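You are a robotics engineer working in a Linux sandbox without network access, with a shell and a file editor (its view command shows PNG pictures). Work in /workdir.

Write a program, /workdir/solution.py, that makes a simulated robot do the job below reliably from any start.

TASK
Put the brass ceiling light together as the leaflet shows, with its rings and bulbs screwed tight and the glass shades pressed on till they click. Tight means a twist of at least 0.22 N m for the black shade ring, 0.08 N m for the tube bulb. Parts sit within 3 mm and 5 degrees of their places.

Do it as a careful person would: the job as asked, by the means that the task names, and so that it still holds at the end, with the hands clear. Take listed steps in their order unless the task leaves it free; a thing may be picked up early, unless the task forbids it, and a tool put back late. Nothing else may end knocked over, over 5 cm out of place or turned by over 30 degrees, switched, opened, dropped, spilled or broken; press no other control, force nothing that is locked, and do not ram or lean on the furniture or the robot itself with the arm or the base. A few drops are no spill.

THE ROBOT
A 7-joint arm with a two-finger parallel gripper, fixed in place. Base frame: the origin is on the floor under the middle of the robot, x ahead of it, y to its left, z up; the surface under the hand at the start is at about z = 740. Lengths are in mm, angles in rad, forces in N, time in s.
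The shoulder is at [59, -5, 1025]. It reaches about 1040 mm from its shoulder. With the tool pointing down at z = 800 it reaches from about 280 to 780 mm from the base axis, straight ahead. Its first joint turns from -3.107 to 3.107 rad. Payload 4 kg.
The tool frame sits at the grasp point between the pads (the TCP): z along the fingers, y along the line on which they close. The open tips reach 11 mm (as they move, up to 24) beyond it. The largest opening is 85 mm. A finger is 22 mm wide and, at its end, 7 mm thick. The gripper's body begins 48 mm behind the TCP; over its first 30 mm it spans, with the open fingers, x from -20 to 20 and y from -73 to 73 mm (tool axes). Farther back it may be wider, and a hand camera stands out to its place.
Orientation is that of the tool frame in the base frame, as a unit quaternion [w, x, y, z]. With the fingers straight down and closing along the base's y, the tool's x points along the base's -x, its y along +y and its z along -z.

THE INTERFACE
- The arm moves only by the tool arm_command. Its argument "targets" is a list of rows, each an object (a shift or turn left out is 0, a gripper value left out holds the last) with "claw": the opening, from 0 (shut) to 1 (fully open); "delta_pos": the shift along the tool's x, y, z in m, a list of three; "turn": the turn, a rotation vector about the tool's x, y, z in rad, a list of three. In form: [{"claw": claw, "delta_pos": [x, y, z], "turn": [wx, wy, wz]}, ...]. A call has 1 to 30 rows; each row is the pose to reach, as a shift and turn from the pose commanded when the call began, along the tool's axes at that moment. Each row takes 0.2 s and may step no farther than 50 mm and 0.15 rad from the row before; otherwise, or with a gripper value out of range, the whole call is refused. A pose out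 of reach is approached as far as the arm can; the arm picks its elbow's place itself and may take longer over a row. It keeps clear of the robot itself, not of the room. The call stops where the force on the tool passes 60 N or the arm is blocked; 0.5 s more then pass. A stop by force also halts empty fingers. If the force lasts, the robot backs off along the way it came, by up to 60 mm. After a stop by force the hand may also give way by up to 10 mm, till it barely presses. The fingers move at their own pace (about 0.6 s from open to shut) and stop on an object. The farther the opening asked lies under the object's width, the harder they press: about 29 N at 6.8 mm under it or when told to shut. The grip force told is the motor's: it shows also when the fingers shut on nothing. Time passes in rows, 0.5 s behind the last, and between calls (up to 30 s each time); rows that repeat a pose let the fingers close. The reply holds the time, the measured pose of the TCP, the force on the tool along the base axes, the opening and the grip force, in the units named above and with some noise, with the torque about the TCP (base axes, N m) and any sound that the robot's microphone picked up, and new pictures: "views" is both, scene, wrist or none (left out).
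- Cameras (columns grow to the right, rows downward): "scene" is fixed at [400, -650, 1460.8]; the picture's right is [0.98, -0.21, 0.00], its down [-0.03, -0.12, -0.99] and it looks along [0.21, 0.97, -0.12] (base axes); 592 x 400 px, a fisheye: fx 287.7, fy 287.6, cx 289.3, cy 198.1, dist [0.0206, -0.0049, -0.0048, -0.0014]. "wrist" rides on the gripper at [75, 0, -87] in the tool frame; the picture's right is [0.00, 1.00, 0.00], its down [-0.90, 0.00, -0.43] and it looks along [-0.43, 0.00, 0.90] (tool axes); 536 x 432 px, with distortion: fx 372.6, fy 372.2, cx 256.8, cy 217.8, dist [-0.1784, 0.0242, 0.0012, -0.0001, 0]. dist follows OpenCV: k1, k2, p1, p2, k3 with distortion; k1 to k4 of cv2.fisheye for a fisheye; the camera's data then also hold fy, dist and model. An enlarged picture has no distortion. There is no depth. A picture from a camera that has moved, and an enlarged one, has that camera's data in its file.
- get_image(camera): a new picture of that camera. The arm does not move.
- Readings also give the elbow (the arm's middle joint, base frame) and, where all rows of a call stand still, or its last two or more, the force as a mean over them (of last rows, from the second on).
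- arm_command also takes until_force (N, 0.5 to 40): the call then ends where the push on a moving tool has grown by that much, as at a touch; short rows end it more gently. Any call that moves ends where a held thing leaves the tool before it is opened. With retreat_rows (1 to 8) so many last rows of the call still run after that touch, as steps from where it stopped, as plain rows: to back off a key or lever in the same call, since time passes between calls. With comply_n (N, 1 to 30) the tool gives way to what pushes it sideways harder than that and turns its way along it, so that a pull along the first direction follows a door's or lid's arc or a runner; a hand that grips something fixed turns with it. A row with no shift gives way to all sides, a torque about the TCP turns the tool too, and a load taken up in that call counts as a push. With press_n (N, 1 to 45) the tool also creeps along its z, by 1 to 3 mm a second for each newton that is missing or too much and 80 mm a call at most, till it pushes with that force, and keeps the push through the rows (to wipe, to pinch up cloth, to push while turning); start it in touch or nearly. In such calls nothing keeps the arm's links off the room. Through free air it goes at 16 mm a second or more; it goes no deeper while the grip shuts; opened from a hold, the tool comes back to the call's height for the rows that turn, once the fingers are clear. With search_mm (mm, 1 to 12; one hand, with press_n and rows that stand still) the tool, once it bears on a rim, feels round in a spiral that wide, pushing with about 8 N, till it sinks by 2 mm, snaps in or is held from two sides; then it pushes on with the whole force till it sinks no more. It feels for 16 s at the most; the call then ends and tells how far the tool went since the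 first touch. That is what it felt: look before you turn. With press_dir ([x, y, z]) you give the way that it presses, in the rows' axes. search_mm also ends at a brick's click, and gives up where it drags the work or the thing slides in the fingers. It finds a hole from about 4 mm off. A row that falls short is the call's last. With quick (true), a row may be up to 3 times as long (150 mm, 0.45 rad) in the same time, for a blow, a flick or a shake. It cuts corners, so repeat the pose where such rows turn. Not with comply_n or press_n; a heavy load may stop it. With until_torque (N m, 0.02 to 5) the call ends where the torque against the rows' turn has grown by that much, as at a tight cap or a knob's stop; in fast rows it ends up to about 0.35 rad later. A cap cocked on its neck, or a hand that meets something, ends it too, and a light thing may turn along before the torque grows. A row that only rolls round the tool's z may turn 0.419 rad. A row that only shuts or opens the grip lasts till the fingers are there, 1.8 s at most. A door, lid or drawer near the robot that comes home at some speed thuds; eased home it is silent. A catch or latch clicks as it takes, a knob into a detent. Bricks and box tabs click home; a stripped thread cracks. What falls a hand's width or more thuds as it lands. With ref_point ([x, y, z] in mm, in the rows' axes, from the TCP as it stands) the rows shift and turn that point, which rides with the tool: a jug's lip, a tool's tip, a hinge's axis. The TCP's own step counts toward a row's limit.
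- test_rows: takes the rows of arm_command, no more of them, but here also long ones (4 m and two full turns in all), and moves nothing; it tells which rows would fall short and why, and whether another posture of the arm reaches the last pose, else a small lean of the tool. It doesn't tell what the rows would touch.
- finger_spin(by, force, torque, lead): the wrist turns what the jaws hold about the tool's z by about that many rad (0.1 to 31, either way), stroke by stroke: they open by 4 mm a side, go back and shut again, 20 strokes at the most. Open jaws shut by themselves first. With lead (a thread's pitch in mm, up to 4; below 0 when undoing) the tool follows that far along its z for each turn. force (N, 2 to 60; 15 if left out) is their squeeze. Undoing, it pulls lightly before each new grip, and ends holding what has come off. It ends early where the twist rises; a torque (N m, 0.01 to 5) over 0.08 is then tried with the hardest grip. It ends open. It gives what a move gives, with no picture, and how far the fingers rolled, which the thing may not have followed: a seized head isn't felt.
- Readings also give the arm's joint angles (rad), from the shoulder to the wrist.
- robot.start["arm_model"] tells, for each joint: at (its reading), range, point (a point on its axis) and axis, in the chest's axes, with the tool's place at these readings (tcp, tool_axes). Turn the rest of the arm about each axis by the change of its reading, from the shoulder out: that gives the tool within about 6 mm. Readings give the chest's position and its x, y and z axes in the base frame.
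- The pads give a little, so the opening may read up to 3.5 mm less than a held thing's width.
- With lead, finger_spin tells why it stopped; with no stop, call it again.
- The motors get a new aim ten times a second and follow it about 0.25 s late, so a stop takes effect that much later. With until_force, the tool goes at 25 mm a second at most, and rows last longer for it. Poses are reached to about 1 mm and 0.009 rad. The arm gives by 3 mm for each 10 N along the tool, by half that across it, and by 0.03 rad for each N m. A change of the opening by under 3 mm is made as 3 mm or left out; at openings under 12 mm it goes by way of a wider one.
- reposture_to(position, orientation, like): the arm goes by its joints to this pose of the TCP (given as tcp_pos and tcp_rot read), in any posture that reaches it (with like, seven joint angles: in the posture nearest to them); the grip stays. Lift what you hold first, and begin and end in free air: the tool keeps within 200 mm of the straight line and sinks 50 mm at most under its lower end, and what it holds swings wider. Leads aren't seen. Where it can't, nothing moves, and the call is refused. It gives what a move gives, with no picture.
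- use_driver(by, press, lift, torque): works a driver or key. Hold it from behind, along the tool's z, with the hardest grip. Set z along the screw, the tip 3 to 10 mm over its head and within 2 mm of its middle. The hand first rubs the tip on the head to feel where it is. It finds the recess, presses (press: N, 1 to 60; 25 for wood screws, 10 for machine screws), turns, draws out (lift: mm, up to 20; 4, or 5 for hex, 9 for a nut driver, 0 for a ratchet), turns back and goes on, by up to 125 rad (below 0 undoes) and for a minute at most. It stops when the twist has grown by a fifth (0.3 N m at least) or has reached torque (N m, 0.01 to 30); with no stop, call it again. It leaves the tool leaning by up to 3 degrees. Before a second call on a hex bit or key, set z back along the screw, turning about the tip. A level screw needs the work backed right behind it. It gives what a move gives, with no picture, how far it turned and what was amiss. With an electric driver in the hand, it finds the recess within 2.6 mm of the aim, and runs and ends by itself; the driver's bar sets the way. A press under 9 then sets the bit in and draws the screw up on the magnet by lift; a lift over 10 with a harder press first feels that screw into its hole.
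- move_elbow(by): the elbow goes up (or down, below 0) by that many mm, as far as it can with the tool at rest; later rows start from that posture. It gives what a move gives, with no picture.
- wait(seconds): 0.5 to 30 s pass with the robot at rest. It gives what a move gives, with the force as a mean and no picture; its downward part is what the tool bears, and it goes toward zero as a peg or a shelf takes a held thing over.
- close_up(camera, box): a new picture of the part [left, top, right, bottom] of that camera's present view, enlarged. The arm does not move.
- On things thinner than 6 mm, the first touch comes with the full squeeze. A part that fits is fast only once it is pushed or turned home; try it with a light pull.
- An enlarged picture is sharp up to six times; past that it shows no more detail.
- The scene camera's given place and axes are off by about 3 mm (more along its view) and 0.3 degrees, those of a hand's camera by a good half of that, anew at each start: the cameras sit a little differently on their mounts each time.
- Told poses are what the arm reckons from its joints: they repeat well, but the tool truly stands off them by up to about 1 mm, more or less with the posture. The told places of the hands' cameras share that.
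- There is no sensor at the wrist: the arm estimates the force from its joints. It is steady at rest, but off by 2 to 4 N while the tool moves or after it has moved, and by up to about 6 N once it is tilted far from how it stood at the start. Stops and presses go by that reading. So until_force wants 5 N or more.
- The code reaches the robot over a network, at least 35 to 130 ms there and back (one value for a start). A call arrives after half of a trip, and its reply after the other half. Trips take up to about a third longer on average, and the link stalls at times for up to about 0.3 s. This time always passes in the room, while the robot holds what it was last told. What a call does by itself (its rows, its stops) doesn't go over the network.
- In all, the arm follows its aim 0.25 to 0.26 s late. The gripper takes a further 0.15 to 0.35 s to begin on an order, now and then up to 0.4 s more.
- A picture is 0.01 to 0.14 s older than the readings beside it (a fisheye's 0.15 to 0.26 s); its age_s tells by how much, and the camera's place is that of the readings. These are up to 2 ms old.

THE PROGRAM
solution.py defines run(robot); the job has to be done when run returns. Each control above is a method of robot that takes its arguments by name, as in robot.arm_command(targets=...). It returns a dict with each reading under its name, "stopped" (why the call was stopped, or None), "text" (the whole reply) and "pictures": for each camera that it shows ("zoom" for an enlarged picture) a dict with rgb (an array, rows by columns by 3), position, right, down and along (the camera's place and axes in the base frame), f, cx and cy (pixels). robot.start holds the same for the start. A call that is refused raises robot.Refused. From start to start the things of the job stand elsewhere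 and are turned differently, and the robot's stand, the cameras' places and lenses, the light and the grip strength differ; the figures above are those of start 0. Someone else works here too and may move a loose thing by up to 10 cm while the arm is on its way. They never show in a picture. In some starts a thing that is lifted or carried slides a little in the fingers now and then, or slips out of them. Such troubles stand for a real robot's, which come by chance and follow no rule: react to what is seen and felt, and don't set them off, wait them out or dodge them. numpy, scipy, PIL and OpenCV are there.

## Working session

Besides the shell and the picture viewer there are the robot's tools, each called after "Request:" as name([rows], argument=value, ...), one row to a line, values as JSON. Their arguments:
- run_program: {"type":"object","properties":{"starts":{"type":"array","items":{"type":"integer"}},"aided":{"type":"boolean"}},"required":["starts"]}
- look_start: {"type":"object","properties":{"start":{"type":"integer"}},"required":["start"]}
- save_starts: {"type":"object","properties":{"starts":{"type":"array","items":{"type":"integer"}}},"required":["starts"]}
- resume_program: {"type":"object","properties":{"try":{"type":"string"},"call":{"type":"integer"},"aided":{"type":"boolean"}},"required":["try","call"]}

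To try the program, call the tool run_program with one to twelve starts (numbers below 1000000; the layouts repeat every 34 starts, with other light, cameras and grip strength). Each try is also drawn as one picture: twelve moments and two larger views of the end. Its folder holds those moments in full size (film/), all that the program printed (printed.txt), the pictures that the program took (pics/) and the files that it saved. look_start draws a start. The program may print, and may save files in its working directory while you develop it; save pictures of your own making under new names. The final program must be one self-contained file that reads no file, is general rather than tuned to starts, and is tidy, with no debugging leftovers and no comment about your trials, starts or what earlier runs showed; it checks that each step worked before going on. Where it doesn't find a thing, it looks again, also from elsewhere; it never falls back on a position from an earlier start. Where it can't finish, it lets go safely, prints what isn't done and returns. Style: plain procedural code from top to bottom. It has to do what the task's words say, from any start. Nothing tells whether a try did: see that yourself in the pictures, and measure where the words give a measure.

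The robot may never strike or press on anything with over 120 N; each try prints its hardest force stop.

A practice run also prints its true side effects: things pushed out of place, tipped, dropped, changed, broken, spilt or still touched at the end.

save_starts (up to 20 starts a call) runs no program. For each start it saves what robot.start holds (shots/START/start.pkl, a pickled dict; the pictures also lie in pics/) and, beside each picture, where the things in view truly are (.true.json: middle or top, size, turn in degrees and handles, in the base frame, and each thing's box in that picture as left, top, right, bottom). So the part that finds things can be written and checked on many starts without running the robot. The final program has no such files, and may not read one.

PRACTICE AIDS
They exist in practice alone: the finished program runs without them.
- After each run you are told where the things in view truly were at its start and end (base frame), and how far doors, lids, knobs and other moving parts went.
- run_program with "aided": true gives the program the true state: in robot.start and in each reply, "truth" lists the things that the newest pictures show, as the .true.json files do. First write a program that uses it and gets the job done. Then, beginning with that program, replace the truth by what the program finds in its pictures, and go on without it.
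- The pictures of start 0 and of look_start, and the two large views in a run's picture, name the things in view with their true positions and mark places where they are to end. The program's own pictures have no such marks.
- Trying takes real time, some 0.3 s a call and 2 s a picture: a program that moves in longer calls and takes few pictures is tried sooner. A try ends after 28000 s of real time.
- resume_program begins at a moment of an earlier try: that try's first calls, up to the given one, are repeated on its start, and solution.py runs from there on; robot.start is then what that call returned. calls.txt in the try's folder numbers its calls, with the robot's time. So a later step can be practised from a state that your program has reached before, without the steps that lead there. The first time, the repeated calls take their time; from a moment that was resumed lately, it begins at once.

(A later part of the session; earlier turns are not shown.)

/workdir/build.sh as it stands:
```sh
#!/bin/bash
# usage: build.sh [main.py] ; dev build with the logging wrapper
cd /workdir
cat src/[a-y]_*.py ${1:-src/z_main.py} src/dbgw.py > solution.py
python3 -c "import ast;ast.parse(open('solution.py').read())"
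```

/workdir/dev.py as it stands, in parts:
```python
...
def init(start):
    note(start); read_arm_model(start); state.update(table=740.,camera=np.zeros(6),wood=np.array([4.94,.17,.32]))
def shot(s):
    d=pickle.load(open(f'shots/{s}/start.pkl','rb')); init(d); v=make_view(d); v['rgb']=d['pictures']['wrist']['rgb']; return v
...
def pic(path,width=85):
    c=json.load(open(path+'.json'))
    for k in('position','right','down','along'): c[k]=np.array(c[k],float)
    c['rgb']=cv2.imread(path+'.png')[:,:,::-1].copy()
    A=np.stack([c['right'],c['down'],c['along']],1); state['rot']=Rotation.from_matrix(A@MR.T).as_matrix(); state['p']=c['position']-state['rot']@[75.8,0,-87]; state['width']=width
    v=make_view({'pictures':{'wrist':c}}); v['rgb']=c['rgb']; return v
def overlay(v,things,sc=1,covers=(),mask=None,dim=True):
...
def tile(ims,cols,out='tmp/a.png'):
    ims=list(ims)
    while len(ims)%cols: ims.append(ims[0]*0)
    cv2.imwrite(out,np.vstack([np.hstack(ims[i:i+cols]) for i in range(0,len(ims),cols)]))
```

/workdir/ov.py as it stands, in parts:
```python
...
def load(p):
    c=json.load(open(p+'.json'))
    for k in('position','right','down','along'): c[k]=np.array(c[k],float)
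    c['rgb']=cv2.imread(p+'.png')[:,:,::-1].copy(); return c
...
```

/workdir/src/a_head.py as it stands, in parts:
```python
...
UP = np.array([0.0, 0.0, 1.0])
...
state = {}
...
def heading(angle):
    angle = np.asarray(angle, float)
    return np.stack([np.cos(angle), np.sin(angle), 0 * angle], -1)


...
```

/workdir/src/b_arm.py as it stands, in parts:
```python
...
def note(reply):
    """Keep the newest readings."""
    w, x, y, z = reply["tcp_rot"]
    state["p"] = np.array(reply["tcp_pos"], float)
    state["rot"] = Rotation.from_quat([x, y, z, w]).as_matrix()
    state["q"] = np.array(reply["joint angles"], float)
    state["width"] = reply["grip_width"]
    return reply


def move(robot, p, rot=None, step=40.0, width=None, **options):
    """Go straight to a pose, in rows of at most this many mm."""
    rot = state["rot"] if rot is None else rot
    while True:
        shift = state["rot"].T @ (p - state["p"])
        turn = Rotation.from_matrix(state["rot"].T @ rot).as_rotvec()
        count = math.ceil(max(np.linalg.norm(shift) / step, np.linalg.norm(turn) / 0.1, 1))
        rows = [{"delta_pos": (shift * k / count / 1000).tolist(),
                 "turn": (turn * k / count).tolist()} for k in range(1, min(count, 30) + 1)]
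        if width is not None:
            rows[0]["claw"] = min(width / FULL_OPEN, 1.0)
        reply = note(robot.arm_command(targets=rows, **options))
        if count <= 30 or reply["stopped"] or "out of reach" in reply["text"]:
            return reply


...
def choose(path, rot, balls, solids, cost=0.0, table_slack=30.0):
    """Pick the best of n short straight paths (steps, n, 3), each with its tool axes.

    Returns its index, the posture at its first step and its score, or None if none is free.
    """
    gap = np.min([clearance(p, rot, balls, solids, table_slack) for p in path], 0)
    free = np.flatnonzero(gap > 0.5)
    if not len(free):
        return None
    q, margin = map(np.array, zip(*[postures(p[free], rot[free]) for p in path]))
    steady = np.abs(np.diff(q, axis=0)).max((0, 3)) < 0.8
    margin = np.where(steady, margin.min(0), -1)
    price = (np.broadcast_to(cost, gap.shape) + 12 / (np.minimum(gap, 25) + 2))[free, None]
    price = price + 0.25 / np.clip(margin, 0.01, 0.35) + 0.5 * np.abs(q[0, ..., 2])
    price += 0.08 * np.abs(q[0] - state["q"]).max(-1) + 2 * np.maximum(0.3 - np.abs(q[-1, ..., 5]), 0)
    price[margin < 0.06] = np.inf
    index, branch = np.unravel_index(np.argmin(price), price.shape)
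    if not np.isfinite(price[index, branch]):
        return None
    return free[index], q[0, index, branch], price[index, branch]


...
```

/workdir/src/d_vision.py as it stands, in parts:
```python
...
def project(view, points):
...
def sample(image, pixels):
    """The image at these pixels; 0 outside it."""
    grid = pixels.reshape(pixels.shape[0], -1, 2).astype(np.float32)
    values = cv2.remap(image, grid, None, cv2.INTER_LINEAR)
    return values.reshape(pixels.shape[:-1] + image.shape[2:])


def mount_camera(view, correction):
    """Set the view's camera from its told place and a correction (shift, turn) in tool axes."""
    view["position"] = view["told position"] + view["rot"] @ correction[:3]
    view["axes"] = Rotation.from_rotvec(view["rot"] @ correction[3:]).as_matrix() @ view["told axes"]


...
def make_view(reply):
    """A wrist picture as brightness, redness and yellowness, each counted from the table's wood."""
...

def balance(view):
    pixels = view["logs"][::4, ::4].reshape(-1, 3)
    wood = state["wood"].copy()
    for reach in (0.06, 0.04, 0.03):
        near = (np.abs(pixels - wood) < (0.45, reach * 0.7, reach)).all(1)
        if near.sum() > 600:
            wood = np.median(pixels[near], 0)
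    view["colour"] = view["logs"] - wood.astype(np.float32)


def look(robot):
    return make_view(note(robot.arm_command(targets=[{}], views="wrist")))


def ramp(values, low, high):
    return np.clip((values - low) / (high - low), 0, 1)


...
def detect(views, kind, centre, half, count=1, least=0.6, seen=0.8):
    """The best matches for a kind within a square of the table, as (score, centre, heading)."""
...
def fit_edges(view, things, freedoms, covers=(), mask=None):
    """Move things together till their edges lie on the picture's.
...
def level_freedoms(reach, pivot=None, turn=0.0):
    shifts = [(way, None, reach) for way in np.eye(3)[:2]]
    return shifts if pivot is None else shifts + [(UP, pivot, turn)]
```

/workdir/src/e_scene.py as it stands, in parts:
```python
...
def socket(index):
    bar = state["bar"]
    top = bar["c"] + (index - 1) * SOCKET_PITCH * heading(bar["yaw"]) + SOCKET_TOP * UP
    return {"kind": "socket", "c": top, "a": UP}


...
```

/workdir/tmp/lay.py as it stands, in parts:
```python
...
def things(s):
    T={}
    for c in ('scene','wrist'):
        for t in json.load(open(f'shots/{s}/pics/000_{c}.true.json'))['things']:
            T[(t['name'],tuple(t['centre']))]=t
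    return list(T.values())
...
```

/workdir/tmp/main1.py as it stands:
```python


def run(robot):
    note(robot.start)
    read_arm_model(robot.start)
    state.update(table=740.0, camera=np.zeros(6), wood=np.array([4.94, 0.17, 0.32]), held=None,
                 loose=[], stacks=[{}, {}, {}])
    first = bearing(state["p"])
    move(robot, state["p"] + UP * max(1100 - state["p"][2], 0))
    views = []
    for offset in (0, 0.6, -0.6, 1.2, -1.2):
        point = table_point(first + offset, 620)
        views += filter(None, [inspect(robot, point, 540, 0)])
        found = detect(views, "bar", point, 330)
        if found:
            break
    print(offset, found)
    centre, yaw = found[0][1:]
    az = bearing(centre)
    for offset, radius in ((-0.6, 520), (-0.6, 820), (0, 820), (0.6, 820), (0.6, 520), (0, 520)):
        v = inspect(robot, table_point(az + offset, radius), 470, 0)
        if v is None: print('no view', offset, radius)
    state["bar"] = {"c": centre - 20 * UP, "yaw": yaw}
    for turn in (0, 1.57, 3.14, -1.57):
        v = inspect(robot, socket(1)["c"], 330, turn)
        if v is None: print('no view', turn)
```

```bash
cd /workdir && sed -i 's/steady = np.abs(np.diff(q, axis=0)).max((0, 3)) < 0.8/steady = np.abs(np.diff(q, axis=0)).max((0, 3), initial=0) < 0.8/' src/b_arm.py && ./build.sh tmp/main1.py && cat > tmp/mock0.py <<'E'
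import pickle,sys,runpy,numpy as np,os
os.chdir('/workdir/tmp')
from scipy.spatial.transform import Rotation
class Refused(Exception): pass
class R:
    Refused=Refused
    def __init__(s,n):
        s.start=pickle.load(open(f'../shots/{n}/start.pkl','rb')); s.r=dict(s.start); s.r['text']=''
    def arm_command(s,targets,**k):
        w,x,y,z=s.r['tcp_rot']; M=Rotation.from_quat([x,y,z,w]).as_matrix()
        s.r['tcp_pos']=list(np.array(s.r['tcp_pos'])+M@np.array(targets[-1].get('delta_pos',[0,0,0]))*1000); return s.r
    def reposture_to(s,position,orientation,like):
        s.r.update({'tcp_pos':position,'tcp_rot':orientation,'joint angles':like}); return s.r
for n in sys.argv[1:]:
    runpy.run_path('../solution.py')['run'](R(n))
E
python3 tmp/mock0.py 2 && cut -c1-150 tmp/log.txt | sed 's/np.float64//g' | tail -40; rm tmp/shots.pkl
```

```text
0 [(np.float64(1.1386935710906982), array([584.72,  66.52, 760.  ]), np.float64(1.5707963267948963))]
   1 <module>/move t=0 p=[(543.4), (-16.2), (1100.0)] F=[0.0, 0.0, 0.0] w=85.1   ['']
   2 inspect/travel t=0 p=[532.06525010258, -15.581430900873448, 1170.61142719449] F=[0.0, 0.0, 0.0] w=85.1   ['']
   3 inspect/look t=0 p=[(532.06525010258), (-15.581430900873448), (1170.61142719449)] F=[0.0, 0.0, 0.0] w=85.1 {'views'
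   4 inspect/travel t=0 p=[389.9003171895527, -200.7768944791324, 1100.8685869784526] F=[0.0, 0.0, 0.0] w=85.1   ['']
   5 inspect/look t=0 p=[(389.9003171895527), (-200.7768944791324), (1100.8685869784526)] F=[0.0, 0.0, 0.0] w=85.1 {'vie
   6 travel t=0 p=[532.1935174891844, -279.97536409621625, 1129.5819305764162] F=[0.0, 0.0, 0.0] w=85.1   ['']
   7 travel t=0 p=[654.0844584796082, -342.7443636268621, 1100.8685869784526] F=[0.0, 0.0, 0.0] w=85.1   ['']
   8 inspect/look t=0 p=[(654.0844584796082), (-342.7443636268621), (1100.8685869784526)] F=[0.0, 0.0, 0.0] w=85.1 {'vie
   9 inspect/travel t=0 p=[733.7364342654035, 82.74378585224451, 1100.8685869784526] F=[0.0, 0.0, 0.0] w=85.1   ['']
  10 inspect/look t=0 p=[(733.7364342654035), (82.74378585224451), (1100.8685869784526)] F=[0.0, 0.0, 0.0] w=85.1 {'view
  11 inspect/travel t=0 p=[561.1657442764166, 480.07867342724256, 1100.8685869784526] F=[0.0, 0.0, 0.0] w=85.1   ['']
  12 inspect/look t=0 p=[(561.1657442764166), (480.07867342724256), (1100.8685869784526)] F=[0.0, 0.0, 0.0] w=85.1 {'vie
  13 inspect/travel t=0 p=[380.841554185568, 327.5905672011226, 1109.5587208529162] F=[0.0, 0.0, 0.0] w=85.1   ['']
  14 inspect/look t=0 p=[(380.841554185568), (327.5905672011226), (1109.5587208529162)] F=[0.0, 0.0, 0.0] w=85.1 {'views
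  15 inspect/travel t=0 p=[499.0996456258203, 56.51987006289716, 1109.5587208529162] F=[0.0, 0.0, 0.0] w=85.1   ['']
  16 inspect/look t=0 p=[(499.0996456258203), (56.51987006289716), (1109.5587208529162)] F=[0.0, 0.0, 0.0] w=85.1 {'view
  17 inspect/travel t=0 p=[595.1114905404506, 67.84167951786966, 1049.78] F=[0.0, 0.0, 0.0] w=85.1   ['']
  18 inspect/look t=0 p=[(595.1114905404506), (67.84167951786966), (1049.78)] F=[0.0, 0.0, 0.0] w=85.1 {'views': 'wrist'
  19 inspect/travel t=0 p=[583.4158429127706, 76.91245889274668, 1049.78] F=[0.0, 0.0, 0.0] w=85.1   ['']
  20 inspect/look t=0 p=[(583.4158429127706), (76.91245889274668), (1049.78)] F=[0.0, 0.0, 0.0] w=85.1 {'views': 'wrist'
  21 travel t=0 p=[578.3421814792894, 76.17809535694062, 1102.465183161161] F=[0.0, 0.0, 0.0] w=85.1   ['']
  22  t=0 p=[792.712419557037, -67.1512552392951, 1247.5931386392022] F=[0.0, 0.0, 0.0] w=85.1   ['']
  23  t=0 p=[867.7804665583185, 52.627965754522506, 1388.4453420671634] F=[0.0, 0.0, 0.0] w=85.1   ['']
  24  t=0 p=[793.6793586321423, 180.99002572432983, 1247.3909674294048] F=[0.0, 0.0, 0.0] w=85.1   ['']
  25  t=0 p=[570.3976901632846, 62.50795202669243, 1095.6177602358555] F=[0.0, 0.0, 0.0] w=85.1   ['']
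  26 inspect/travel t=0 p=[574.3357528573438, 65.22403827728763, 1049.78] F=[0.0, 0.0, 0.0] w=85.1   ['']
  27 inspect/look t=0 p=[(574.3357528573438), (65.22403827728763), (1049.78)] F=[0.0, 0.0, 0.0] w=85.1 {'views': 'wrist'
  28 travel t=0 p=[570.3976901632846, 62.50795202669243, 1095.6177602358555] F=[0.0, 0.0, 0.0] w=85.1   ['']
  29  t=0 p=[795.4630474535472, 173.643014503622, 1247.376440744886] F=[0.0, 0.0, 0.0] w=85.1   ['']
  30  t=0 p=[868.6780069409563, 36.512951523753486, 1388.3771659529025] F=[0.0, 0.0, 0.0] w=85.1   ['']
  31  t=0 p=[790.374045641557, -88.93618903656488, 1247.508598954465] F=[0.0, 0.0, 0.0] w=85.1   ['']
  32  t=0 p=[580.9511653522043, 55.60690910908659, 1102.465157937907] F=[0.0, 0.0, 0.0] w=85.1   ['']
  33 inspect/travel t=0 p=[586.0500275982342, 56.13881229460384, 1049.78] F=[0.0, 0.0, 0.0] w=85.1   ['']
  34 inspect/look t=0 p=[(586.0500275982342), (56.13881229460384), (1049.78)] F=[0.0, 0.0, 0.0] w=85.1 {'views': 'wrist'
cpu 2.719230334
```

```bash
cd /workdir && sed -i 's/for turn in (0, 1.57, 3.14, -1.57)/for turn in (-2.1, -0.7, 0.7, 2.1)/; s/    print(offset, found)/    print(offset, len(found))/' tmp/main1.py && ./build.sh tmp/main1.py
```

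```text
(no output)
```

Request:
run_program(starts=[4,15,19,30,31,33], aided=true)

```text
start 4: the program ran to its end; ended at 57 s after 24 calls; force stops 0; side effects: none; picture: runs/019_start4/film.png
truly, at the start (base frame, mm): brass light bar middle [419.0, 345.0, 779.0], turned -47.0 degrees; brass shade gallery middle [320.0, 116.0, 747.0], turned -65.0 degrees; brass shade gallery middle [491.0, 419.0, 747.0], turned 85.0 degrees; brass shade gallery middle [169.0, 365.0, 747.0], turned -174.0 degrees; black shade ring middle [191.0, 267.0, 746.0], turned 125.0 degrees; tube bulb middle [337.0, 311.0, 752.0], turned -72.0 degrees; green glass shade middle [277.0, 674.0, 769.0], turned -38.0 degrees; black shade ring middle [438.0, 122.0, 746.0], turned 179.0 degrees; tube bulb middle [272.0, 260.0, 752.0], turned 36.0 degrees; green glass shade middle [590.0, 91.0, 769.0], turned 17.0 degrees; black shade ring middle [391.0, 204.0, 746.0], turned 15.0 degrees; tube bulb middle [100.0, 461.0, 752.0], turned 152.0 degrees; green glass shade middle [681.0, 165.0, 769.0], turned -119.0 degrees; bulb rack middle [279.0, 513.0, 753.0], turned -45.0 degrees; ceiling light leaflet middle [628.0, 518.0, 873.0], turned -45.0 degrees
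truly, at the end (base frame, mm): brass light bar middle [419.0, 345.0, 779.0], turned -47.0 degrees; brass shade gallery middle [320.0, 116.0, 747.0], turned -65.0 degrees; brass shade gallery middle [491.0, 419.0, 747.0], turned 85.0 degrees; brass shade gallery middle [169.0, 365.0, 747.0], turned -174.0 degrees; black shade ring middle [191.0, 267.0, 746.0], turned 125.0 degrees; tube bulb middle [337.0, 311.0, 752.0], turned -72.0 degrees; green glass shade middle [277.0, 674.0, 769.0], turned -38.0 degrees; black shade ring middle [438.0, 122.0, 746.0], turned 179.0 degrees; tube bulb middle [272.0, 260.0, 752.0], turned 36.0 degrees; green glass shade middle [590.0, 91.0, 769.0], turned 17.0 degrees; black shade ring middle [391.0, 204.0, 746.0], turned 15.0 degrees; tube bulb middle [100.0, 461.0, 752.0], turned 152.0 degrees; green glass shade middle [681.0, 165.0, 769.0], turned -119.0 degrees; ceiling light leaflet middle [628.0, 518.0, 873.0], turned -45.0 degrees; bulb rack middle [279.0, 513.0, 753.0], turned -45.0 degrees
0 1

start 15: the program ran to its end; ended at 57 s after 23 calls; force stops 0; side effects: none; picture: runs/019_start15/film.png
truly, at the start (base frame, mm): brass light bar middle [667.0, 54.0, 779.0], turned -84.0 degrees; brass shade gallery middle [382.0, 19.0, 747.0], turned -174.0 degrees; brass shade gallery middle [510.0, -277.0, 747.0], turned 132.0 degrees; brass shade gallery middle [408.0, 275.0, 747.0], turned -83.0 degrees; black shade ring middle [429.0, 119.0, 746.0], turned 49.0 degrees; tube bulb middle [498.0, 91.0, 752.0], turned 149.0 degrees; green glass shade middle [643.0, 375.0, 769.0], turned -71.0 degrees; black shade ring middle [523.0, 0.0, 746.0], turned -42.0 degrees; tube bulb middle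 [459.0, 381.0, 752.0], turned 7.0 degrees; green glass shade middle [475.0, -115.0, 769.0], turned 168.0 degrees; black shade ring middle [508.0, 170.0, 746.0], turned -28.0 degrees; tube bulb middle [674.0, 316.0, 752.0], turned 176.0 degrees; green glass shade middle [640.0, -220.0, 769.0], turned 116.0 degrees
truly, at the end (base frame, mm): brass light bar middle [667.0, 54.0, 779.0], turned -84.0 degrees; brass shade gallery middle [382.0, 19.0, 747.0], turned -174.0 degrees; brass shade gallery middle [510.0, -277.0, 747.0], turned 132.0 degrees; brass shade gallery middle [408.0, 275.0, 747.0], turned -83.0 degrees; black shade ring middle [429.0, 119.0, 746.0], turned 49.0 degrees; tube bulb middle [498.0, 91.0, 752.0], turned 149.0 degrees; green glass shade middle [643.0, 375.0, 769.0], turned -71.0 degrees; black shade ring middle [523.0, 0.0, 746.0], turned -42.0 degrees; tube bulb middle [459.0, 381.0, 752.0], turned 7.0 degrees; green glass shade middle [475.0, -115.0, 769.0], turned 168.0 degrees; black shade ring middle [508.0, 170.0, 746.0], turned -28.0 degrees; tube bulb middle [674.0, 316.0, 752.0], turned 176.0 degrees; green glass shade middle [640.0, -220.0, 769.0], turned 116.0 degrees; ceiling light leaflet middle [903.0, 49.0, 873.0], turned -93.0 degrees; bulb rack middle [610.0, 265.0, 753.0], turned -90.0 degrees
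0 1

start 19: the program ran to its end; ended at 58 s after 23 calls; force stops 0; side effects: none; picture: runs/019_start19/film.png
truly, at the start (base frame, mm): brass light bar middle [505.0, 205.0, 779.0], turned -95.0 degrees; brass shade gallery middle [614.0, 60.0, 747.0], turned 20.0 degrees; brass shade gallery middle [326.0, 200.0, 747.0], turned -178.0 degrees; brass shade gallery middle [321.0, 445.0, 747.0], turned -119.0 degrees; black shade ring middle [625.0, 296.0, 746.0], turned 38.0 degrees; tube bulb middle [621.0, 372.0, 752.0], turned 156.0 degrees; green glass shade middle [441.0, 593.0, 769.0], turned -70.0 degrees; black shade ring middle [382.0, 329.0, 746.0], turned 150.0 degrees; tube bulb middle [401.0, 527.0, 752.0], turned -175.0 degrees; green glass shade middle [489.0, -95.0, 769.0], turned 136.0 degrees; black shade ring middle [397.0, 26.0, 746.0], turned -180.0 degrees; tube bulb middle [740.0, 535.0, 752.0], turned -134.0 degrees; green glass shade middle [721.0, -80.0, 769.0], turned 129.0 degrees; bulb rack middle [560.0, 465.0, 753.0], turned -90.0 degrees
truly, at the end (base frame, mm): brass light bar middle [505.0, 205.0, 779.0], turned -95.0 degrees; brass shade gallery middle [614.0, 60.0, 747.0], turned 20.0 degrees; brass shade gallery middle [326.0, 200.0, 747.0], turned -178.0 degrees; brass shade gallery middle [321.0, 445.0, 747.0], turned -119.0 degrees; black shade ring middle [625.0, 296.0, 746.0], turned 38.0 degrees; tube bulb middle [621.0, 372.0, 752.0], turned 156.0 degrees; green glass shade middle [441.0, 593.0, 769.0], turned -70.0 degrees; black shade ring middle [382.0, 329.0, 746.0], turned 150.0 degrees; tube bulb middle [401.0, 527.0, 752.0], turned -175.0 degrees; green glass shade middle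 [489.0, -95.0, 769.0], turned 136.0 degrees; black shade ring middle [397.0, 26.0, 746.0], turned -180.0 degrees; tube bulb middle [740.0, 535.0, 752.0], turned -134.0 degrees; green glass shade middle [721.0, -80.0, 769.0], turned 129.0 degrees; bulb rack middle [560.0, 465.0, 753.0], turned -90.0 degrees; ceiling light leaflet middle [850.0, 263.0, 873.0], turned -94.0 degrees
0 1

start 30: the program ran to its end; ended at 62 s after 26 calls; force stops 0; side effects: none; picture: runs/019_start30/film.png
truly, at the start (base frame, mm): brass light bar middle [588.0, -80.0, 779.0], turned 108.0 degrees; brass shade gallery middle [614.0, -412.0, 747.0], turned -173.0 degrees; brass shade gallery middle [429.0, -130.0, 747.0], turned -85.0 degrees; brass shade gallery middle [757.0, 193.0, 747.0], turned -160.0 degrees; black shade ring middle [387.0, -253.0, 746.0], turned 69.0 degrees; tube bulb middle [542.0, 301.0, 752.0], turned -84.0 degrees; green glass shade middle [330.0, 0.0, 769.0], turned -33.0 degrees; black shade ring middle [352.0, -158.0, 746.0], turned 159.0 degrees; tube bulb middle [469.0, 16.0, 752.0], turned 95.0 degrees; green glass shade middle [439.0, -396.0, 769.0], turned -165.0 degrees; black shade ring middle [542.0, -322.0, 746.0], turned 19.0 degrees; tube bulb middle [415.0, 162.0, 752.0], turned -126.0 degrees; green glass shade middle [638.0, -323.0, 800.0], turned -105.0 degrees; bulb rack middle [560.0, 165.0, 753.0], turned -90.0 degrees
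truly, at the end (base frame, mm): brass light bar middle [588.0, -80.0, 779.0], turned 108.0 degrees; brass shade gallery middle [614.0, -412.0, 747.0], turned -173.0 degrees; brass shade gallery middle [429.0, -130.0, 747.0], turned -85.0 degrees; brass shade gallery middle [757.0, 193.0, 747.0], turned -160.0 degrees; black shade ring middle [387.0, -253.0, 746.0], turned 69.0 degrees; tube bulb middle [542.0, 301.0, 752.0], turned -84.0 degrees; green glass shade middle [330.0, 0.0, 769.0], turned -33.0 degrees; black shade ring middle [352.0, -158.0, 746.0], turned 159.0 degrees; tube bulb middle [469.0, 16.0, 752.0], turned 95.0 degrees; green glass shade middle [439.0, -396.0, 769.0], turned -165.0 degrees; black shade ring middle [542.0, -322.0, 746.0], turned 19.0 degrees; tube bulb middle [415.0, 162.0, 752.0], turned -126.0 degrees; green glass shade middle [638.0, -323.0, 800.0], turned -105.0 degrees; ceiling light leaflet middle [845.0, -125.0, 873.0], turned -76.0 degrees; bulb rack middle [560.0, 165.0, 753.0], turned -90.0 degrees
0 1

start 31: the program ran to its end; ended at 54 s after 20 calls; force stops 0; side effects: none; picture: runs/019_start31/film.png
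truly, at the start (base frame, mm): brass light bar middle [365.0, 568.0, 779.0], turned -177.0 degrees; brass shade gallery middle [598.0, 671.0, 747.0], turned 8.0 degrees; brass shade gallery middle [380.0, 347.0, 747.0], turned 105.0 degrees; brass shade gallery middle [280.0, 302.0, 747.0], turned -49.0 degrees; black shade ring middle [205.0, 395.0, 746.0], turned 78.0 degrees; tube bulb middle [387.0, 449.0, 752.0], turned 81.0 degrees; green glass shade middle [2.0, 713.0, 769.0], turned -27.0 degrees; black shade ring middle [617.0, 317.0, 746.0], turned 45.0 degrees; tube bulb middle [-21.0, 623.0, 752.0], turned 66.0 degrees; green glass shade middle [517.0, 473.0, 769.0], turned 58.0 degrees; black shade ring middle [521.0, 324.0, 746.0], turned 170.0 degrees; tube bulb middle [-50.0, 500.0, 752.0], turned 178.0 degrees; green glass shade middle [297.0, 413.0, 769.0], turned 4.0 degrees
truly, at the end (base frame, mm): brass light bar middle [365.0, 568.0, 779.0], turned -177.0 degrees; brass shade gallery middle [598.0, 671.0, 747.0], turned 8.0 degrees; brass shade gallery middle [380.0, 347.0, 747.0], turned 105.0 degrees; brass shade gallery middle [280.0, 302.0, 747.0], turned -49.0 degrees; black shade ring middle [205.0, 395.0, 746.0], turned 78.0 degrees; tube bulb middle [387.0, 449.0, 752.0], turned 81.0 degrees; green glass shade middle [2.0, 713.0, 769.0], turned -27.0 degrees; black shade ring middle [617.0, 317.0, 746.0], turned 45.0 degrees; tube bulb middle [-21.0, 623.0, 752.0], turned 66.0 degrees; green glass shade middle [517.0, 473.0, 769.0], turned 58.0 degrees; black shade ring middle [521.0, 324.0, 746.0], turned 170.0 degrees; tube bulb middle [-50.0, 500.0, 752.0], turned 178.0 degrees; green glass shade middle [297.0, 413.0, 769.0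], turned 4.0 degrees; ceiling light leaflet middle [323.0, 745.0, 873.0], turned -1.0 degrees; bulb rack middle [85.0, 510.0, 753.0], turned 0.0 degrees
0 1
no view -0.7
no view 0.7

start 33: the program ran to its end; ended at 56 s after 23 calls; force stops 0; side effects: none; picture: runs/019_start33/film.png
truly, at the start (base frame, mm): brass light bar middle [535.0, 320.0, 779.0], turned -90.0 degrees; brass shade gallery middle [375.0, 180.0, 747.0], turned 96.0 degrees; brass shade gallery middle [595.0, 40.0, 747.0], turned 86.0 degrees; brass shade gallery middle [372.0, 616.0, 747.0], turned -170.0 degrees; black shade ring middle [643.0, 661.0, 746.0], turned -17.0 degrees; tube bulb middle [432.0, 289.0, 752.0], turned -94.0 degrees; green glass shade middle [389.0, 470.0, 769.0], turned 1.0 degrees; black shade ring middle [640.0, 347.0, 746.0], turned 107.0 degrees; tube bulb middle [468.0, 408.0, 752.0], turned -70.0 degrees; green glass shade middle [635.0, 193.0, 769.0], turned 147.0 degrees; black shade ring middle [443.0, 42.0, 746.0], turned -102.0 degrees; tube bulb middle [638.0, 510.0, 752.0], turned -8.0 degrees; green glass shade middle [712.0, 35.0, 769.0], turned 18.0 degrees; ceiling light leaflet middle [807.0, 402.0, 873.0], turned -91.0 degrees; bulb rack middle [560.0, 565.0, 753.0], turned -90.0 degrees
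truly, at the end (base frame, mm): brass light bar middle [535.0, 320.0, 779.0], turned -90.0 degrees; brass shade gallery middle [375.0, 180.0, 747.0], turned 96.0 degrees; brass shade gallery middle [595.0, 40.0, 747.0], turned 86.0 degrees; brass shade gallery middle [372.0, 616.0, 747.0], turned -170.0 degrees; black shade ring middle [643.0, 661.0, 746.0], turned -17.0 degrees; tube bulb middle [432.0, 289.0, 752.0], turned -94.0 degrees; green glass shade middle [389.0, 470.0, 769.0], turned 1.0 degrees; black shade ring middle [640.0, 347.0, 746.0], turned 107.0 degrees; tube bulb middle [468.0, 408.0, 752.0], turned -70.0 degrees; green glass shade middle [635.0, 193.0, 769.0], turned 147.0 degrees; black shade ring middle [443.0, 42.0, 746.0], turned -102.0 degrees; tube bulb middle [638.0, 510.0, 752.0], turned -8.0 degrees; green glass shade middle [712.0, 35.0, 769.0], turned 18.0 degrees; ceiling light leaflet middle [807.0, 402.0, 873.0], turned -91.0 degrees; bulb rack middle [560.0, 565.0, 753.0], turned -90.0 degrees
0 1
```

```bash
cd /workdir && cat >> dev.py <<'E'
def records(run):
    out=[]
    with open(f'runs/{run}/shots.pkl','rb') as f:
        while True:
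            try: out.append(pickle.load(f))
            except EOFError: return out
def rview(rec,keep=False):
    if not keep: state.clear(); state.update(rec['state'])
    note(rec); pic=dict(rec['pic']); pic['rgb']=cv2.imdecode(pic['rgb'],1)
    v=make_view({'pictures':{'wrist':pic}}); v['rgb']=pic['rgb']; v['truth']=rec.get('truth',[]); v['n']=rec['n']; v['who']=rec['who']; return v
NAMES={'brass shade gallery':'gallery','black shade ring':'ring','tube bulb':'bulb','green glass shade':'shade','brass light bar':'bar','bulb rack':'rack','ceiling light leaflet':'leaflet'}
def truths(views):
    T={}
    for v in views:
        for t in v['truth']: T[(t['name'],tuple(t['centre']))]={**t,'kind':NAMES.get(t['name'],t['name']),'c':np.array(t['centre'],float)}
    return list(T.values())
E
ls runs/019_start4; python3 - <<'E'
exec(open('dev.py').read())
ims=[]
for s in (31,30):
    V=[rview(r) for r in records(f'019_start{s}')]
    print(len(V), V[0]['truth'][0])
    ims+=[cv2.resize(v['rgb'][:,:,::-1],None,fx=.75,fy=.75,interpolation=cv2.INTER_AREA) for v in V[:8]]
tile(ims,4)
E
```

```text
calls.txt
film
film.png
log.txt
pics
printed.txt
shots.pkl
solution.py
9 {'name': 'brass light bar', 'centre': [365.0, 568.0, 779.0], 'size': [330.0, 80.0, 78.0], 'yaw': -177.0, 'tilt': 0, 'foot_top_z': [740.0, 818.0]}
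11 {'name': 'brass light bar', 'centre': [588.0, -80.0, 779.0], 'size': [330.0, 80.0, 78.0], 'yaw': 108.0, 'tilt': 0, 'foot_top_z': [740.0, 818.0]}
```

View /workdir/tmp/a.png

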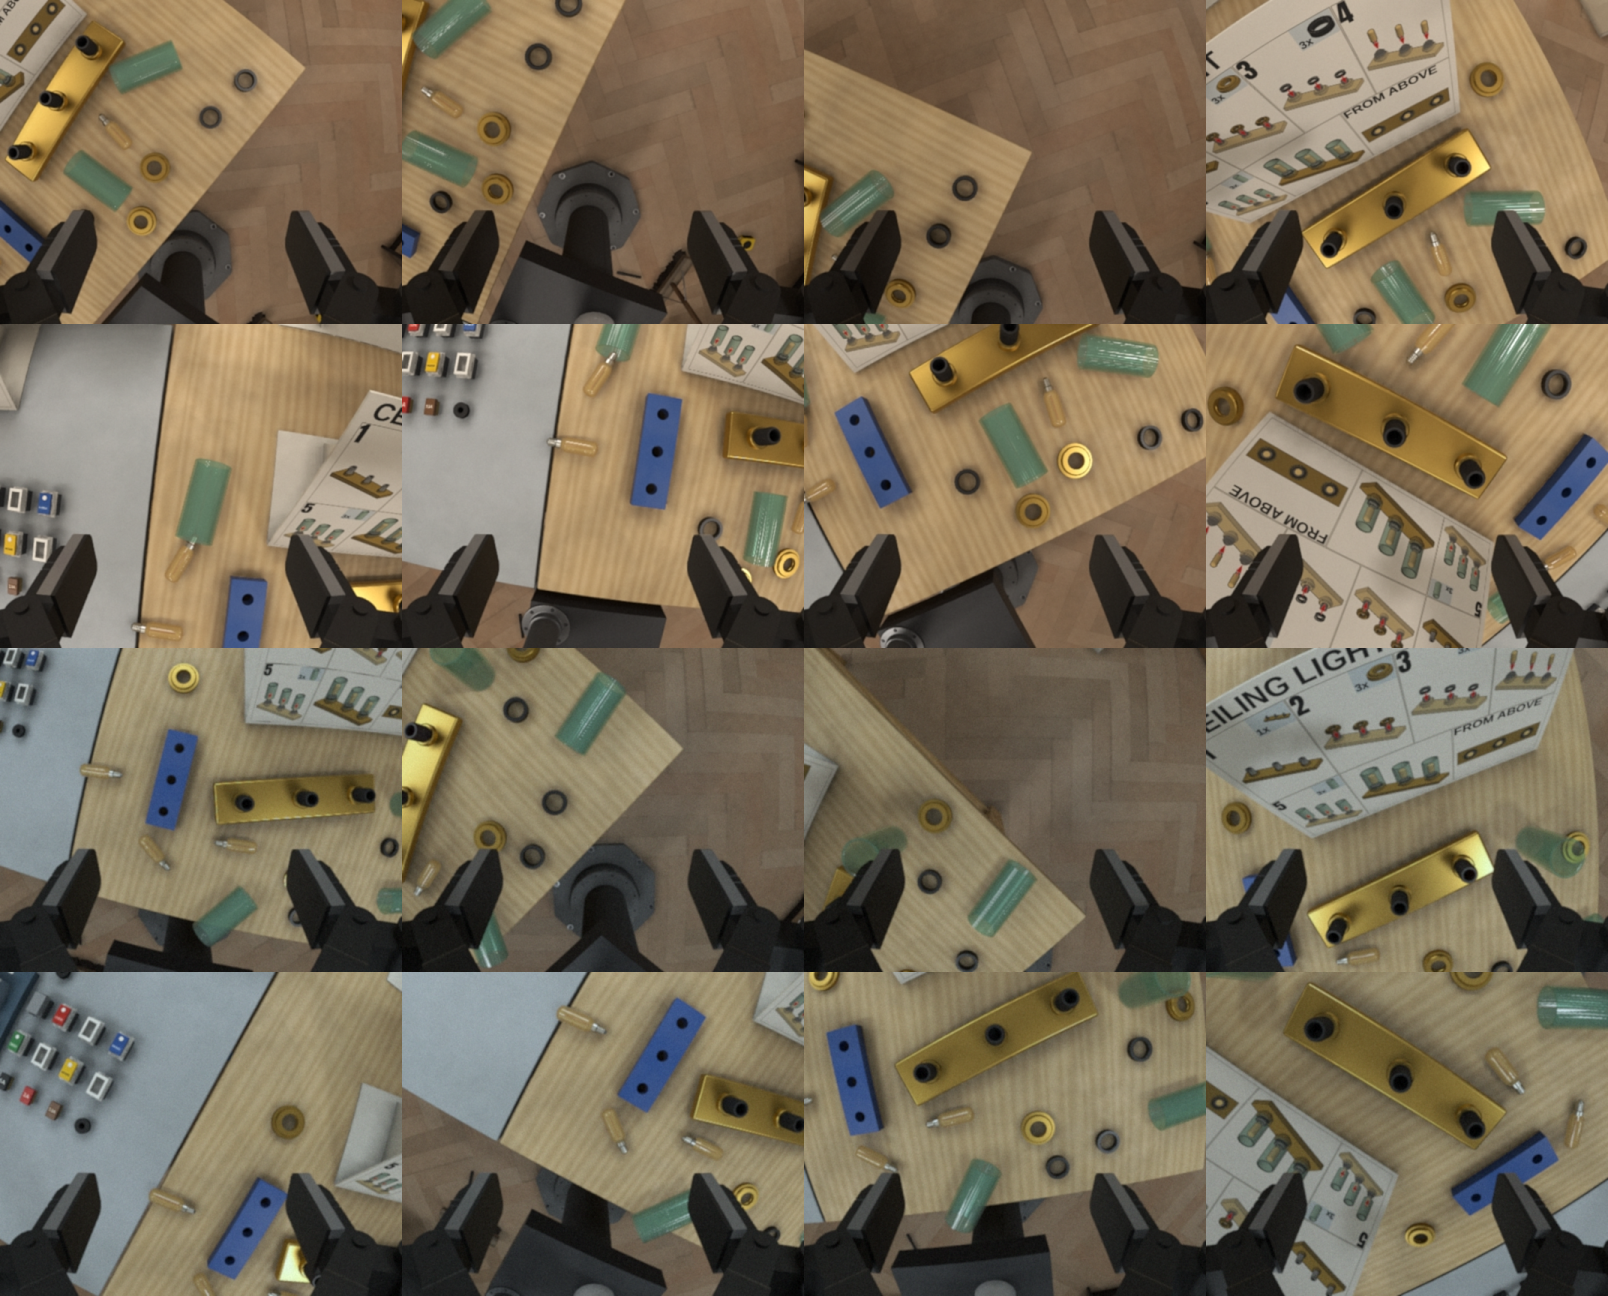

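```bash
cd /workdir && cat > tmp/t3.py <<'E'
exec(open('dev.py').read())
for s in (4,15,19,30,31,33):
    V=[rview(r) for r in records(f'019_start{s}')]; T=truths(V)
    bar=[t for t in T if t['kind']=='bar'][0]
    t0=time.time()
    for kind,half in (('bar',200),('rack',420),('leaflet',380)):
        t=[t for t in T if t['kind']==kind][0]
        f=detect(V[:7],kind,bar['c'],half,1,0.2)
        sc,c,a=f[0]
        if kind=='leaflet': c=c+96*heading(a); a-=math.pi/2
        print(s,kind,round(sc,2),(c-t['c'])[:2],round((math.degrees(a)-t['yaw']+90)%180-90,1),end=' | ')
    print(round(time.time()-t0,1), [(v['logs']-v['colour'])[0,0] for v in V[:3]])
E
python3 tmp/t3.py
```

```text
4 bar 1.19 [0.  2.5] -1.0 | 4 rack 0.93 [ 2.5 -0.5] -90.0 | 4 leaflet 1.21 [-1.12  2.38] 0.0 | 10.9 [array([4.9 , 0.18, 0.34], dtype=float32), array([4.93, 0.18, 0.34], dtype=float32), array([4.82, 0.18, 0.34], dtype=float32)]
15 bar 1.17 [0. 0.] 0.0 | 15 rack 0.91 [-0.5  1.5] -90.0 | 15 leaflet 1.27 [-0.13  4.98] 0.0 | 10.5 [array([4.99, 0.17, 0.32], dtype=float32), array([5.05, 0.17, 0.32], dtype=float32), array([5.06, 0.16, 0.31], dtype=float32)]
19 bar 1.19 [ 0.  -2.5] -1.0 | 19 rack 0.97 [0. 0.] -90.0 | 19 leaflet 1.23 [0.87 1.98] 1.0 | 10.6 [array([4.89, 0.16, 0.31], dtype=float32), array([4.78, 0.16, 0.31], dtype=float32), array([4.83, 0.17, 0.31], dtype=float32)]
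30 bar 0.83 [0. 0.] 0.0 | 30 rack 0.96 [0.5 0. ] -90.0 | 30 leaflet 0.44 [-652.87  430.02] -17.0 | 10.2 [array([4.94, 0.17, 0.32], dtype=float32), array([4.94, 0.17, 0.32], dtype=float32), array([4.94, 0.17, 0.32], dtype=float32)]
31 bar 1.2 [-5.  0.] 0.0 | 31 rack 0.99 [-2.5  0.5] -90.0 | 31 leaflet 1.14 [ 2. -1.] 1.0 | 10.5 [array([4.96, 0.18, 0.33], dtype=float32), array([4.94, 0.18, 0.32], dtype=float32), array([4.89, 0.18, 0.33], dtype=float32)]
33 bar 1.16 [0.  2.5] 0.0 | 33 rack 0.96 [0. 0.] -90.0 | 33 leaflet 1.24 [1.5 0.5] 1.0 | 10.5 [array([5.16, 0.16, 0.31], dtype=float32), array([5.15, 0.16, 0.3 ], dtype=float32), array([5.04, 0.17, 0.31], dtype=float32)]
```

```bash
cd /workdir && cat > tmp/t4.py <<'E'
exec(open('dev.py').read())
from lay import things
W=[]
for s in range(78):
    v=shot(s); T=things(s)
    P=np.concatenate([np.array([*t['centre'][:2],740])+heading(np.arange(0,6.28,.2))*70 for t in T if 'ring' in t['name'] or 'gall' in t['name']])
    px=project(v,P); ok=sample(v['open'],px)>.99
    if ok.sum()<25: continue
    w=np.median(sample(v['logs'],px)[ok],0)
    f=np.median(v['logs'][v['open']<.5],0)
    W.append([s,*w,*f,*(v['logs']-v['colour'])[0,0]])
W=np.array(W); print(len(W)); print(W.min(0),W.max(0),W.std(0),sep='\n')
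print(W[np.abs(W[:,2:4]-W[:,8:10]).max(1)>.02])
print(np.corrcoef(W[:,1:7].T))
for r in records('019_start30')[:7]:
    v=rview(r); L=v['logs'].reshape(-1,3); L=L[L[:,0]>4.5]
    H,e1,e2=np.histogram2d(L[:,1],L[:,2],[np.arange(0,.32,.01),np.arange(.18,.52,.01)]); H=ndimage.gaussian_filter(H,1); i,j=np.unravel_index(H.argmax(),H.shape); print(e1[i],e2[j],H.max())
E
python3 tmp/t4.py
```

```text
78
[ 0.    4.71  0.06  0.24  3.33 -0.05  0.03  4.8   0.12  0.27]
[77.    5.2   0.23  0.39  3.82  0.19  0.26  5.23  0.21  0.38]
[22.51  0.09  0.03  0.03  0.12  0.04  0.04  0.08  0.02  0.02]
[[30.    4.99  0.07  0.24  3.62 -0.02  0.04  4.94  0.17  0.32]
 [49.    4.98  0.06  0.25  3.57 -0.05  0.03  4.94  0.17  0.32]
 [51.    4.85  0.14  0.35  3.7   0.03  0.14  5.    0.12  0.33]
 [60.    4.85  0.23  0.37  3.49  0.19  0.22  4.94  0.17  0.32]]
[[ 1.   -0.35 -0.31  0.74 -0.22 -0.14]
 [-0.35  1.    0.78 -0.26  0.9   0.64]
 [-0.31  0.78  1.   -0.23  0.69  0.79]
 [ 0.74 -0.26 -0.23  1.   -0.28 -0.25]
 [-0.22  0.9   0.69 -0.28  1.    0.81]
 [-0.14  0.64  0.79 -0.25  0.81  1.  ]]
0.07 0.24000000000000005 4453.710227557787
0.07 0.24000000000000005 3368.092322248668
0.07 0.24000000000000005 2983.004039637367
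0.07 0.24000000000000005 3597.1137134586957
0.08 0.25000000000000006 3910.7105112843383
0.07 0.24000000000000005 3991.525323836823
0.07 0.23000000000000004 5210.367618345344
```

```bash
cd /workdir && python3 - <<'E'
s=open('src/d_vision.py').read()
old=s[s.index('def balance(view):'):s.index('def look(robot):')]
new='''def balance(view):
    """Find the wood's colour in this picture: near the known one, else the commonest warm one."""
    pixels = view["logs"][::4, ::4].reshape(-1, 3)
    wood = state["wood"]
    if wood is None:
        reds, yellows = np.arange(0.0, 0.3, 0.01), np.arange(0.17, 0.46, 0.01)
        counts = np.histogram2d(*pixels[pixels[:, 0] > 4.5, 1:].T, [reds, yellows])[0]
        row, column = np.unravel_index(np.argmax(ndimage.gaussian_filter(counts, 1)), counts.shape)
        wood = np.array([4.95, reds[row], yellows[column]])
    for reach in (0.05, 0.04, 0.03):
        near = (np.abs(pixels - wood) < (0.45, reach * 0.7, reach)).all(1)
        if near.sum() > 600:
            wood = np.median(pixels[near], 0)
    view["colour"] = view["logs"] - wood.astype(np.float32)


'''
open('src/d_vision.py','w').write(s.replace(old,new))
s=open('dev.py').read().replace("wood=np.array([4.94,.17,.32])","wood=None")
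open('dev.py','w').write(s)
E
cat > tmp/t5.py <<'E'
exec(open('dev.py').read())
ims=[]
for s in (4,15,19,30,31,33):
    R=records(f'019_start{s}'); state.clear(); state.update(R[-1]['state']); state['wood']=None
    V=[rview(r,True) for r in R]; T=truths(V)
    bar=[t for t in T if t['kind']=='bar'][0]
    sc,c,a=detect(V[:7],'bar',bar['c'],30)[0]
    state['bar']={'c':c-20*UP,'yaw':a}
    S=[]
    for i,v in enumerate(V):
        for k in range(3):
            [seen],st=fit_edges(v,[socket(k)],level_freedoms(8))
            if st>.3: S.append((v,k,project(v,seen['c']),st,i))
    print(s,[(i,k,round(float(st),2)) for v,k,px,st,i in S])
    x0=np.r_[np.zeros(6),c[:2],a,740,115]
    def res(x,use):
        state['bar']={'c':np.r_[x[6:8],x[9]],'yaw':x[8]}; globals()['SOCKET_PITCH']=x[10]
        out=[]
        for v,k,px,st,i in use:
            mount_camera(v,x[:6]); d=np.linalg.norm(v['position']-socket(k)['c'])
            out.append((project(v,socket(k)['c'])-px)/(.25+.4*372/d))
        return np.r_[np.concatenate(out),x[:3]/1.2,x[3:6]/.002,(x[9]-740)/3]
    for use in ([q for q in S if q[3]>.5],[q for q in S if q[3]>.5 and q[4]>=7]):
        r=optimize.least_squares(res,x0,args=(use,),loss='soft_l1',x_scale=np.r_[1,1,1,.002,.002,.002,1,1,.005,1,1])
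        print('  cam',r.x[:3],r.x[3:6]*1000,'bar',r.x[6:8]-bar['c'][:2],round(math.degrees(r.x[8]),2),bar['yaw'],'table',r.x[9:],'rms',np.sqrt(np.mean(r.fun[:-7]**2)).round(2),np.abs(r.fun).max().round(2))
    v=V[-1]; im=overlay(v,[[socket(k)] for k in range(3)],4); u,w=(project(v,socket(1)['c'])*4).astype(int); ims.append(im[w-120:w+120,u-120:u+120])
    SOCKET_PITCH=115
tile(ims,6)
E
python3 tmp/t5.py
```

```text
4 [(0, 0, 0.78), (0, 1, 0.8), (0, 2, 0.78), (1, 0, 0.77), (1, 1, 0.8), (3, 0, 0.77), (3, 1, 0.74), (3, 2, 0.77), (5, 1, 0.77), (5, 2, 0.76), (6, 0, 0.76), (6, 1, 0.77), (6, 2, 0.76), (7, 0, 0.75), (7, 1, 0.75), (7, 2, 0.74), (8, 0, 0.78), (8, 1, 0.75), (8, 2, 0.77), (9, 0, 0.78), (9, 1, 0.77), (9, 2, 0.75), (10, 0, 0.75), (10, 1, 0.74), (10, 2, 0.74)]
  cam [ 0.5  -0.32 -1.87] [-0.16 -1.85  1.83] bar [-0.91  1.1 ] 133.06 -47.0 table [739.91 114.5 ] rms 0.79 2.9
  cam [-0.44 -0.31 -0.11] [0.34 0.08 0.06] bar [-0.94  0.95] 133.22 -47.0 table [739.33 113.83] rms 0.28 0.7
15 [(0, 0, 0.77), (0, 1, 0.8), (3, 0, 0.75), (3, 1, 0.74), (5, 1, 0.74), (5, 2, 0.73), (6, 0, 0.74), (6, 1, 0.75), (6, 2, 0.75), (7, 0, 0.74), (7, 1, 0.74), (7, 2, 0.74), (8, 0, 0.74), (8, 1, 0.74), (8, 2, 0.75), (9, 0, 0.75), (9, 1, 0.73), (9, 2, 0.74), (10, 0, 0.74), (10, 1, 0.75)]
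  cam [-0.53  0.3  -1.78] [-0.77 -0.54  0.01] bar [-0.63 -0.51] 96.43 -84.0 table [739.24 115.17] rms 0.93 2.33
  cam [-1.07  0.36 -0.17] [-0.26  0.53 -0.09] bar [-0.66 -0.81] 96.34 -84.0 table [738.78 114.59] rms 0.89 1.69
19 [(0, 0, 0.81), (0, 1, 0.81), (0, 2, 0.79), (1, 0, 0.81), (1, 1, 0.81), (3, 0, 0.8), (3, 1, 0.78), (3, 2, 0.76), (5, 0, 0.78), (5, 1, 0.77), (5, 2, 0.77), (6, 0, 0.8), (6, 1, 0.8), (6, 2, 0.77), (7, 0, 0.79), (7, 1, 0.77), (7, 2, 0.77), (8, 0, 0.81), (8, 1, 0.77), (8, 2, 0.8), (9, 0, 0.8), (9, 1, 0.78), (9, 2, 0.76), (10, 0, 0.78), (10, 1, 0.76), (10, 2, 0.79)]
  cam [-1.08 -0.04  0.19] [-1.59  0.73 -0.63] bar [-0.07 -0.89] 84.61 -95.0 table [739.9  114.88] rms 0.8 3.21
  cam [-0.49  0.25 -0.12] [-0.46 -0.47 -0.06] bar [-0.02 -0.94] 84.62 -95.0 table [739.23 115.04] rms 0.27 0.62
30 [(0, 0, 0.74), (0, 1, 0.75), (0, 2, 0.75), (1, 0, 0.73), (3, 0, 0.74), (3, 1, 0.73), (3, 2, 0.74), (5, 1, 0.75), (5, 2, 0.74), (6, 0, 0.74), (6, 1, 0.77), (6, 2, 0.75), (7, 0, 0.73), (7, 1, 0.74), (7, 2, 0.74), (8, 0, 0.74), (8, 1, 0.73), (8, 2, 0.74), (9, 0, 0.74), (9, 1, 0.73), (9, 2, 0.73), (10, 0, 0.73), (10, 1, 0.74), (10, 2, 0.75)]
  cam [-0.48  0.01 -0.72] [-0.2  -1.03 -2.82] bar [-0.37 -0.23] 108.33 108.0 table [738.24 114.82] rms 0.63 2.88
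  cam [-0.84  0.18 -0.19] [-0.13 -0.77 -0.05] bar [-0.4  -0.32] 108.16 108.0 table [738.8  114.41] rms 0.26 0.7
31 [(0, 0, 0.76), (0, 1, 0.76), (0, 2, 0.74), (3, 0, 0.76), (3, 1, 0.74), (3, 2, 0.76), (5, 0, 0.75), (6, 0, 0.75), (6, 1, 0.75), (7, 0, 0.75), (7, 1, 0.75), (7, 2, 0.73), (8, 0, 0.75), (8, 1, 0.68), (8, 2, 0.74)]
  cam [0.86 1.75 0.97] [1.73 1.66 1.54] bar [-0.58  1.32] 3.42 -177.0 table [741.64 114.83] rms 2.36 12.22
  cam [0.93 1.05 0.26] [-0.55  1.   -0.19] bar [-0.62  1.63] 3.53 -177.0 table [741.83 115.17] rms 3.48 11.7
33 [(0, 0, 0.78), (0, 1, 0.79), (0, 2, 0.77), (1, 0, 0.77), (3, 0, 0.77), (3, 1, 0.77), (3, 2, 0.76), (5, 1, 0.81), (5, 2, 0.78), (6, 0, 0.75), (6, 1, 0.76), (6, 2, 0.79), (7, 0, 0.76), (7, 1, 0.75), (7, 2, 0.77), (8, 0, 0.77), (8, 1, 0.75), (8, 2, 0.78), (9, 0, 0.76), (9, 1, 0.76), (9, 2, 0.75), (10, 0, 0.75), (10, 1, 0.74), (10, 2, 0.75)]
  cam [-1.13  0.3  -0.25] [ 0.16 -2.39 -1.29] bar [-0.8   0.75] 89.93 -90.0 table [740.39 114.67] rms 0.67 2.62
  cam [-1.2   0.11 -0.21] [-0.5  -0.84 -0.02] bar [-0.79  0.7 ] 89.89 -90.0 table [738.53 115.16] rms 0.62 2.55
```

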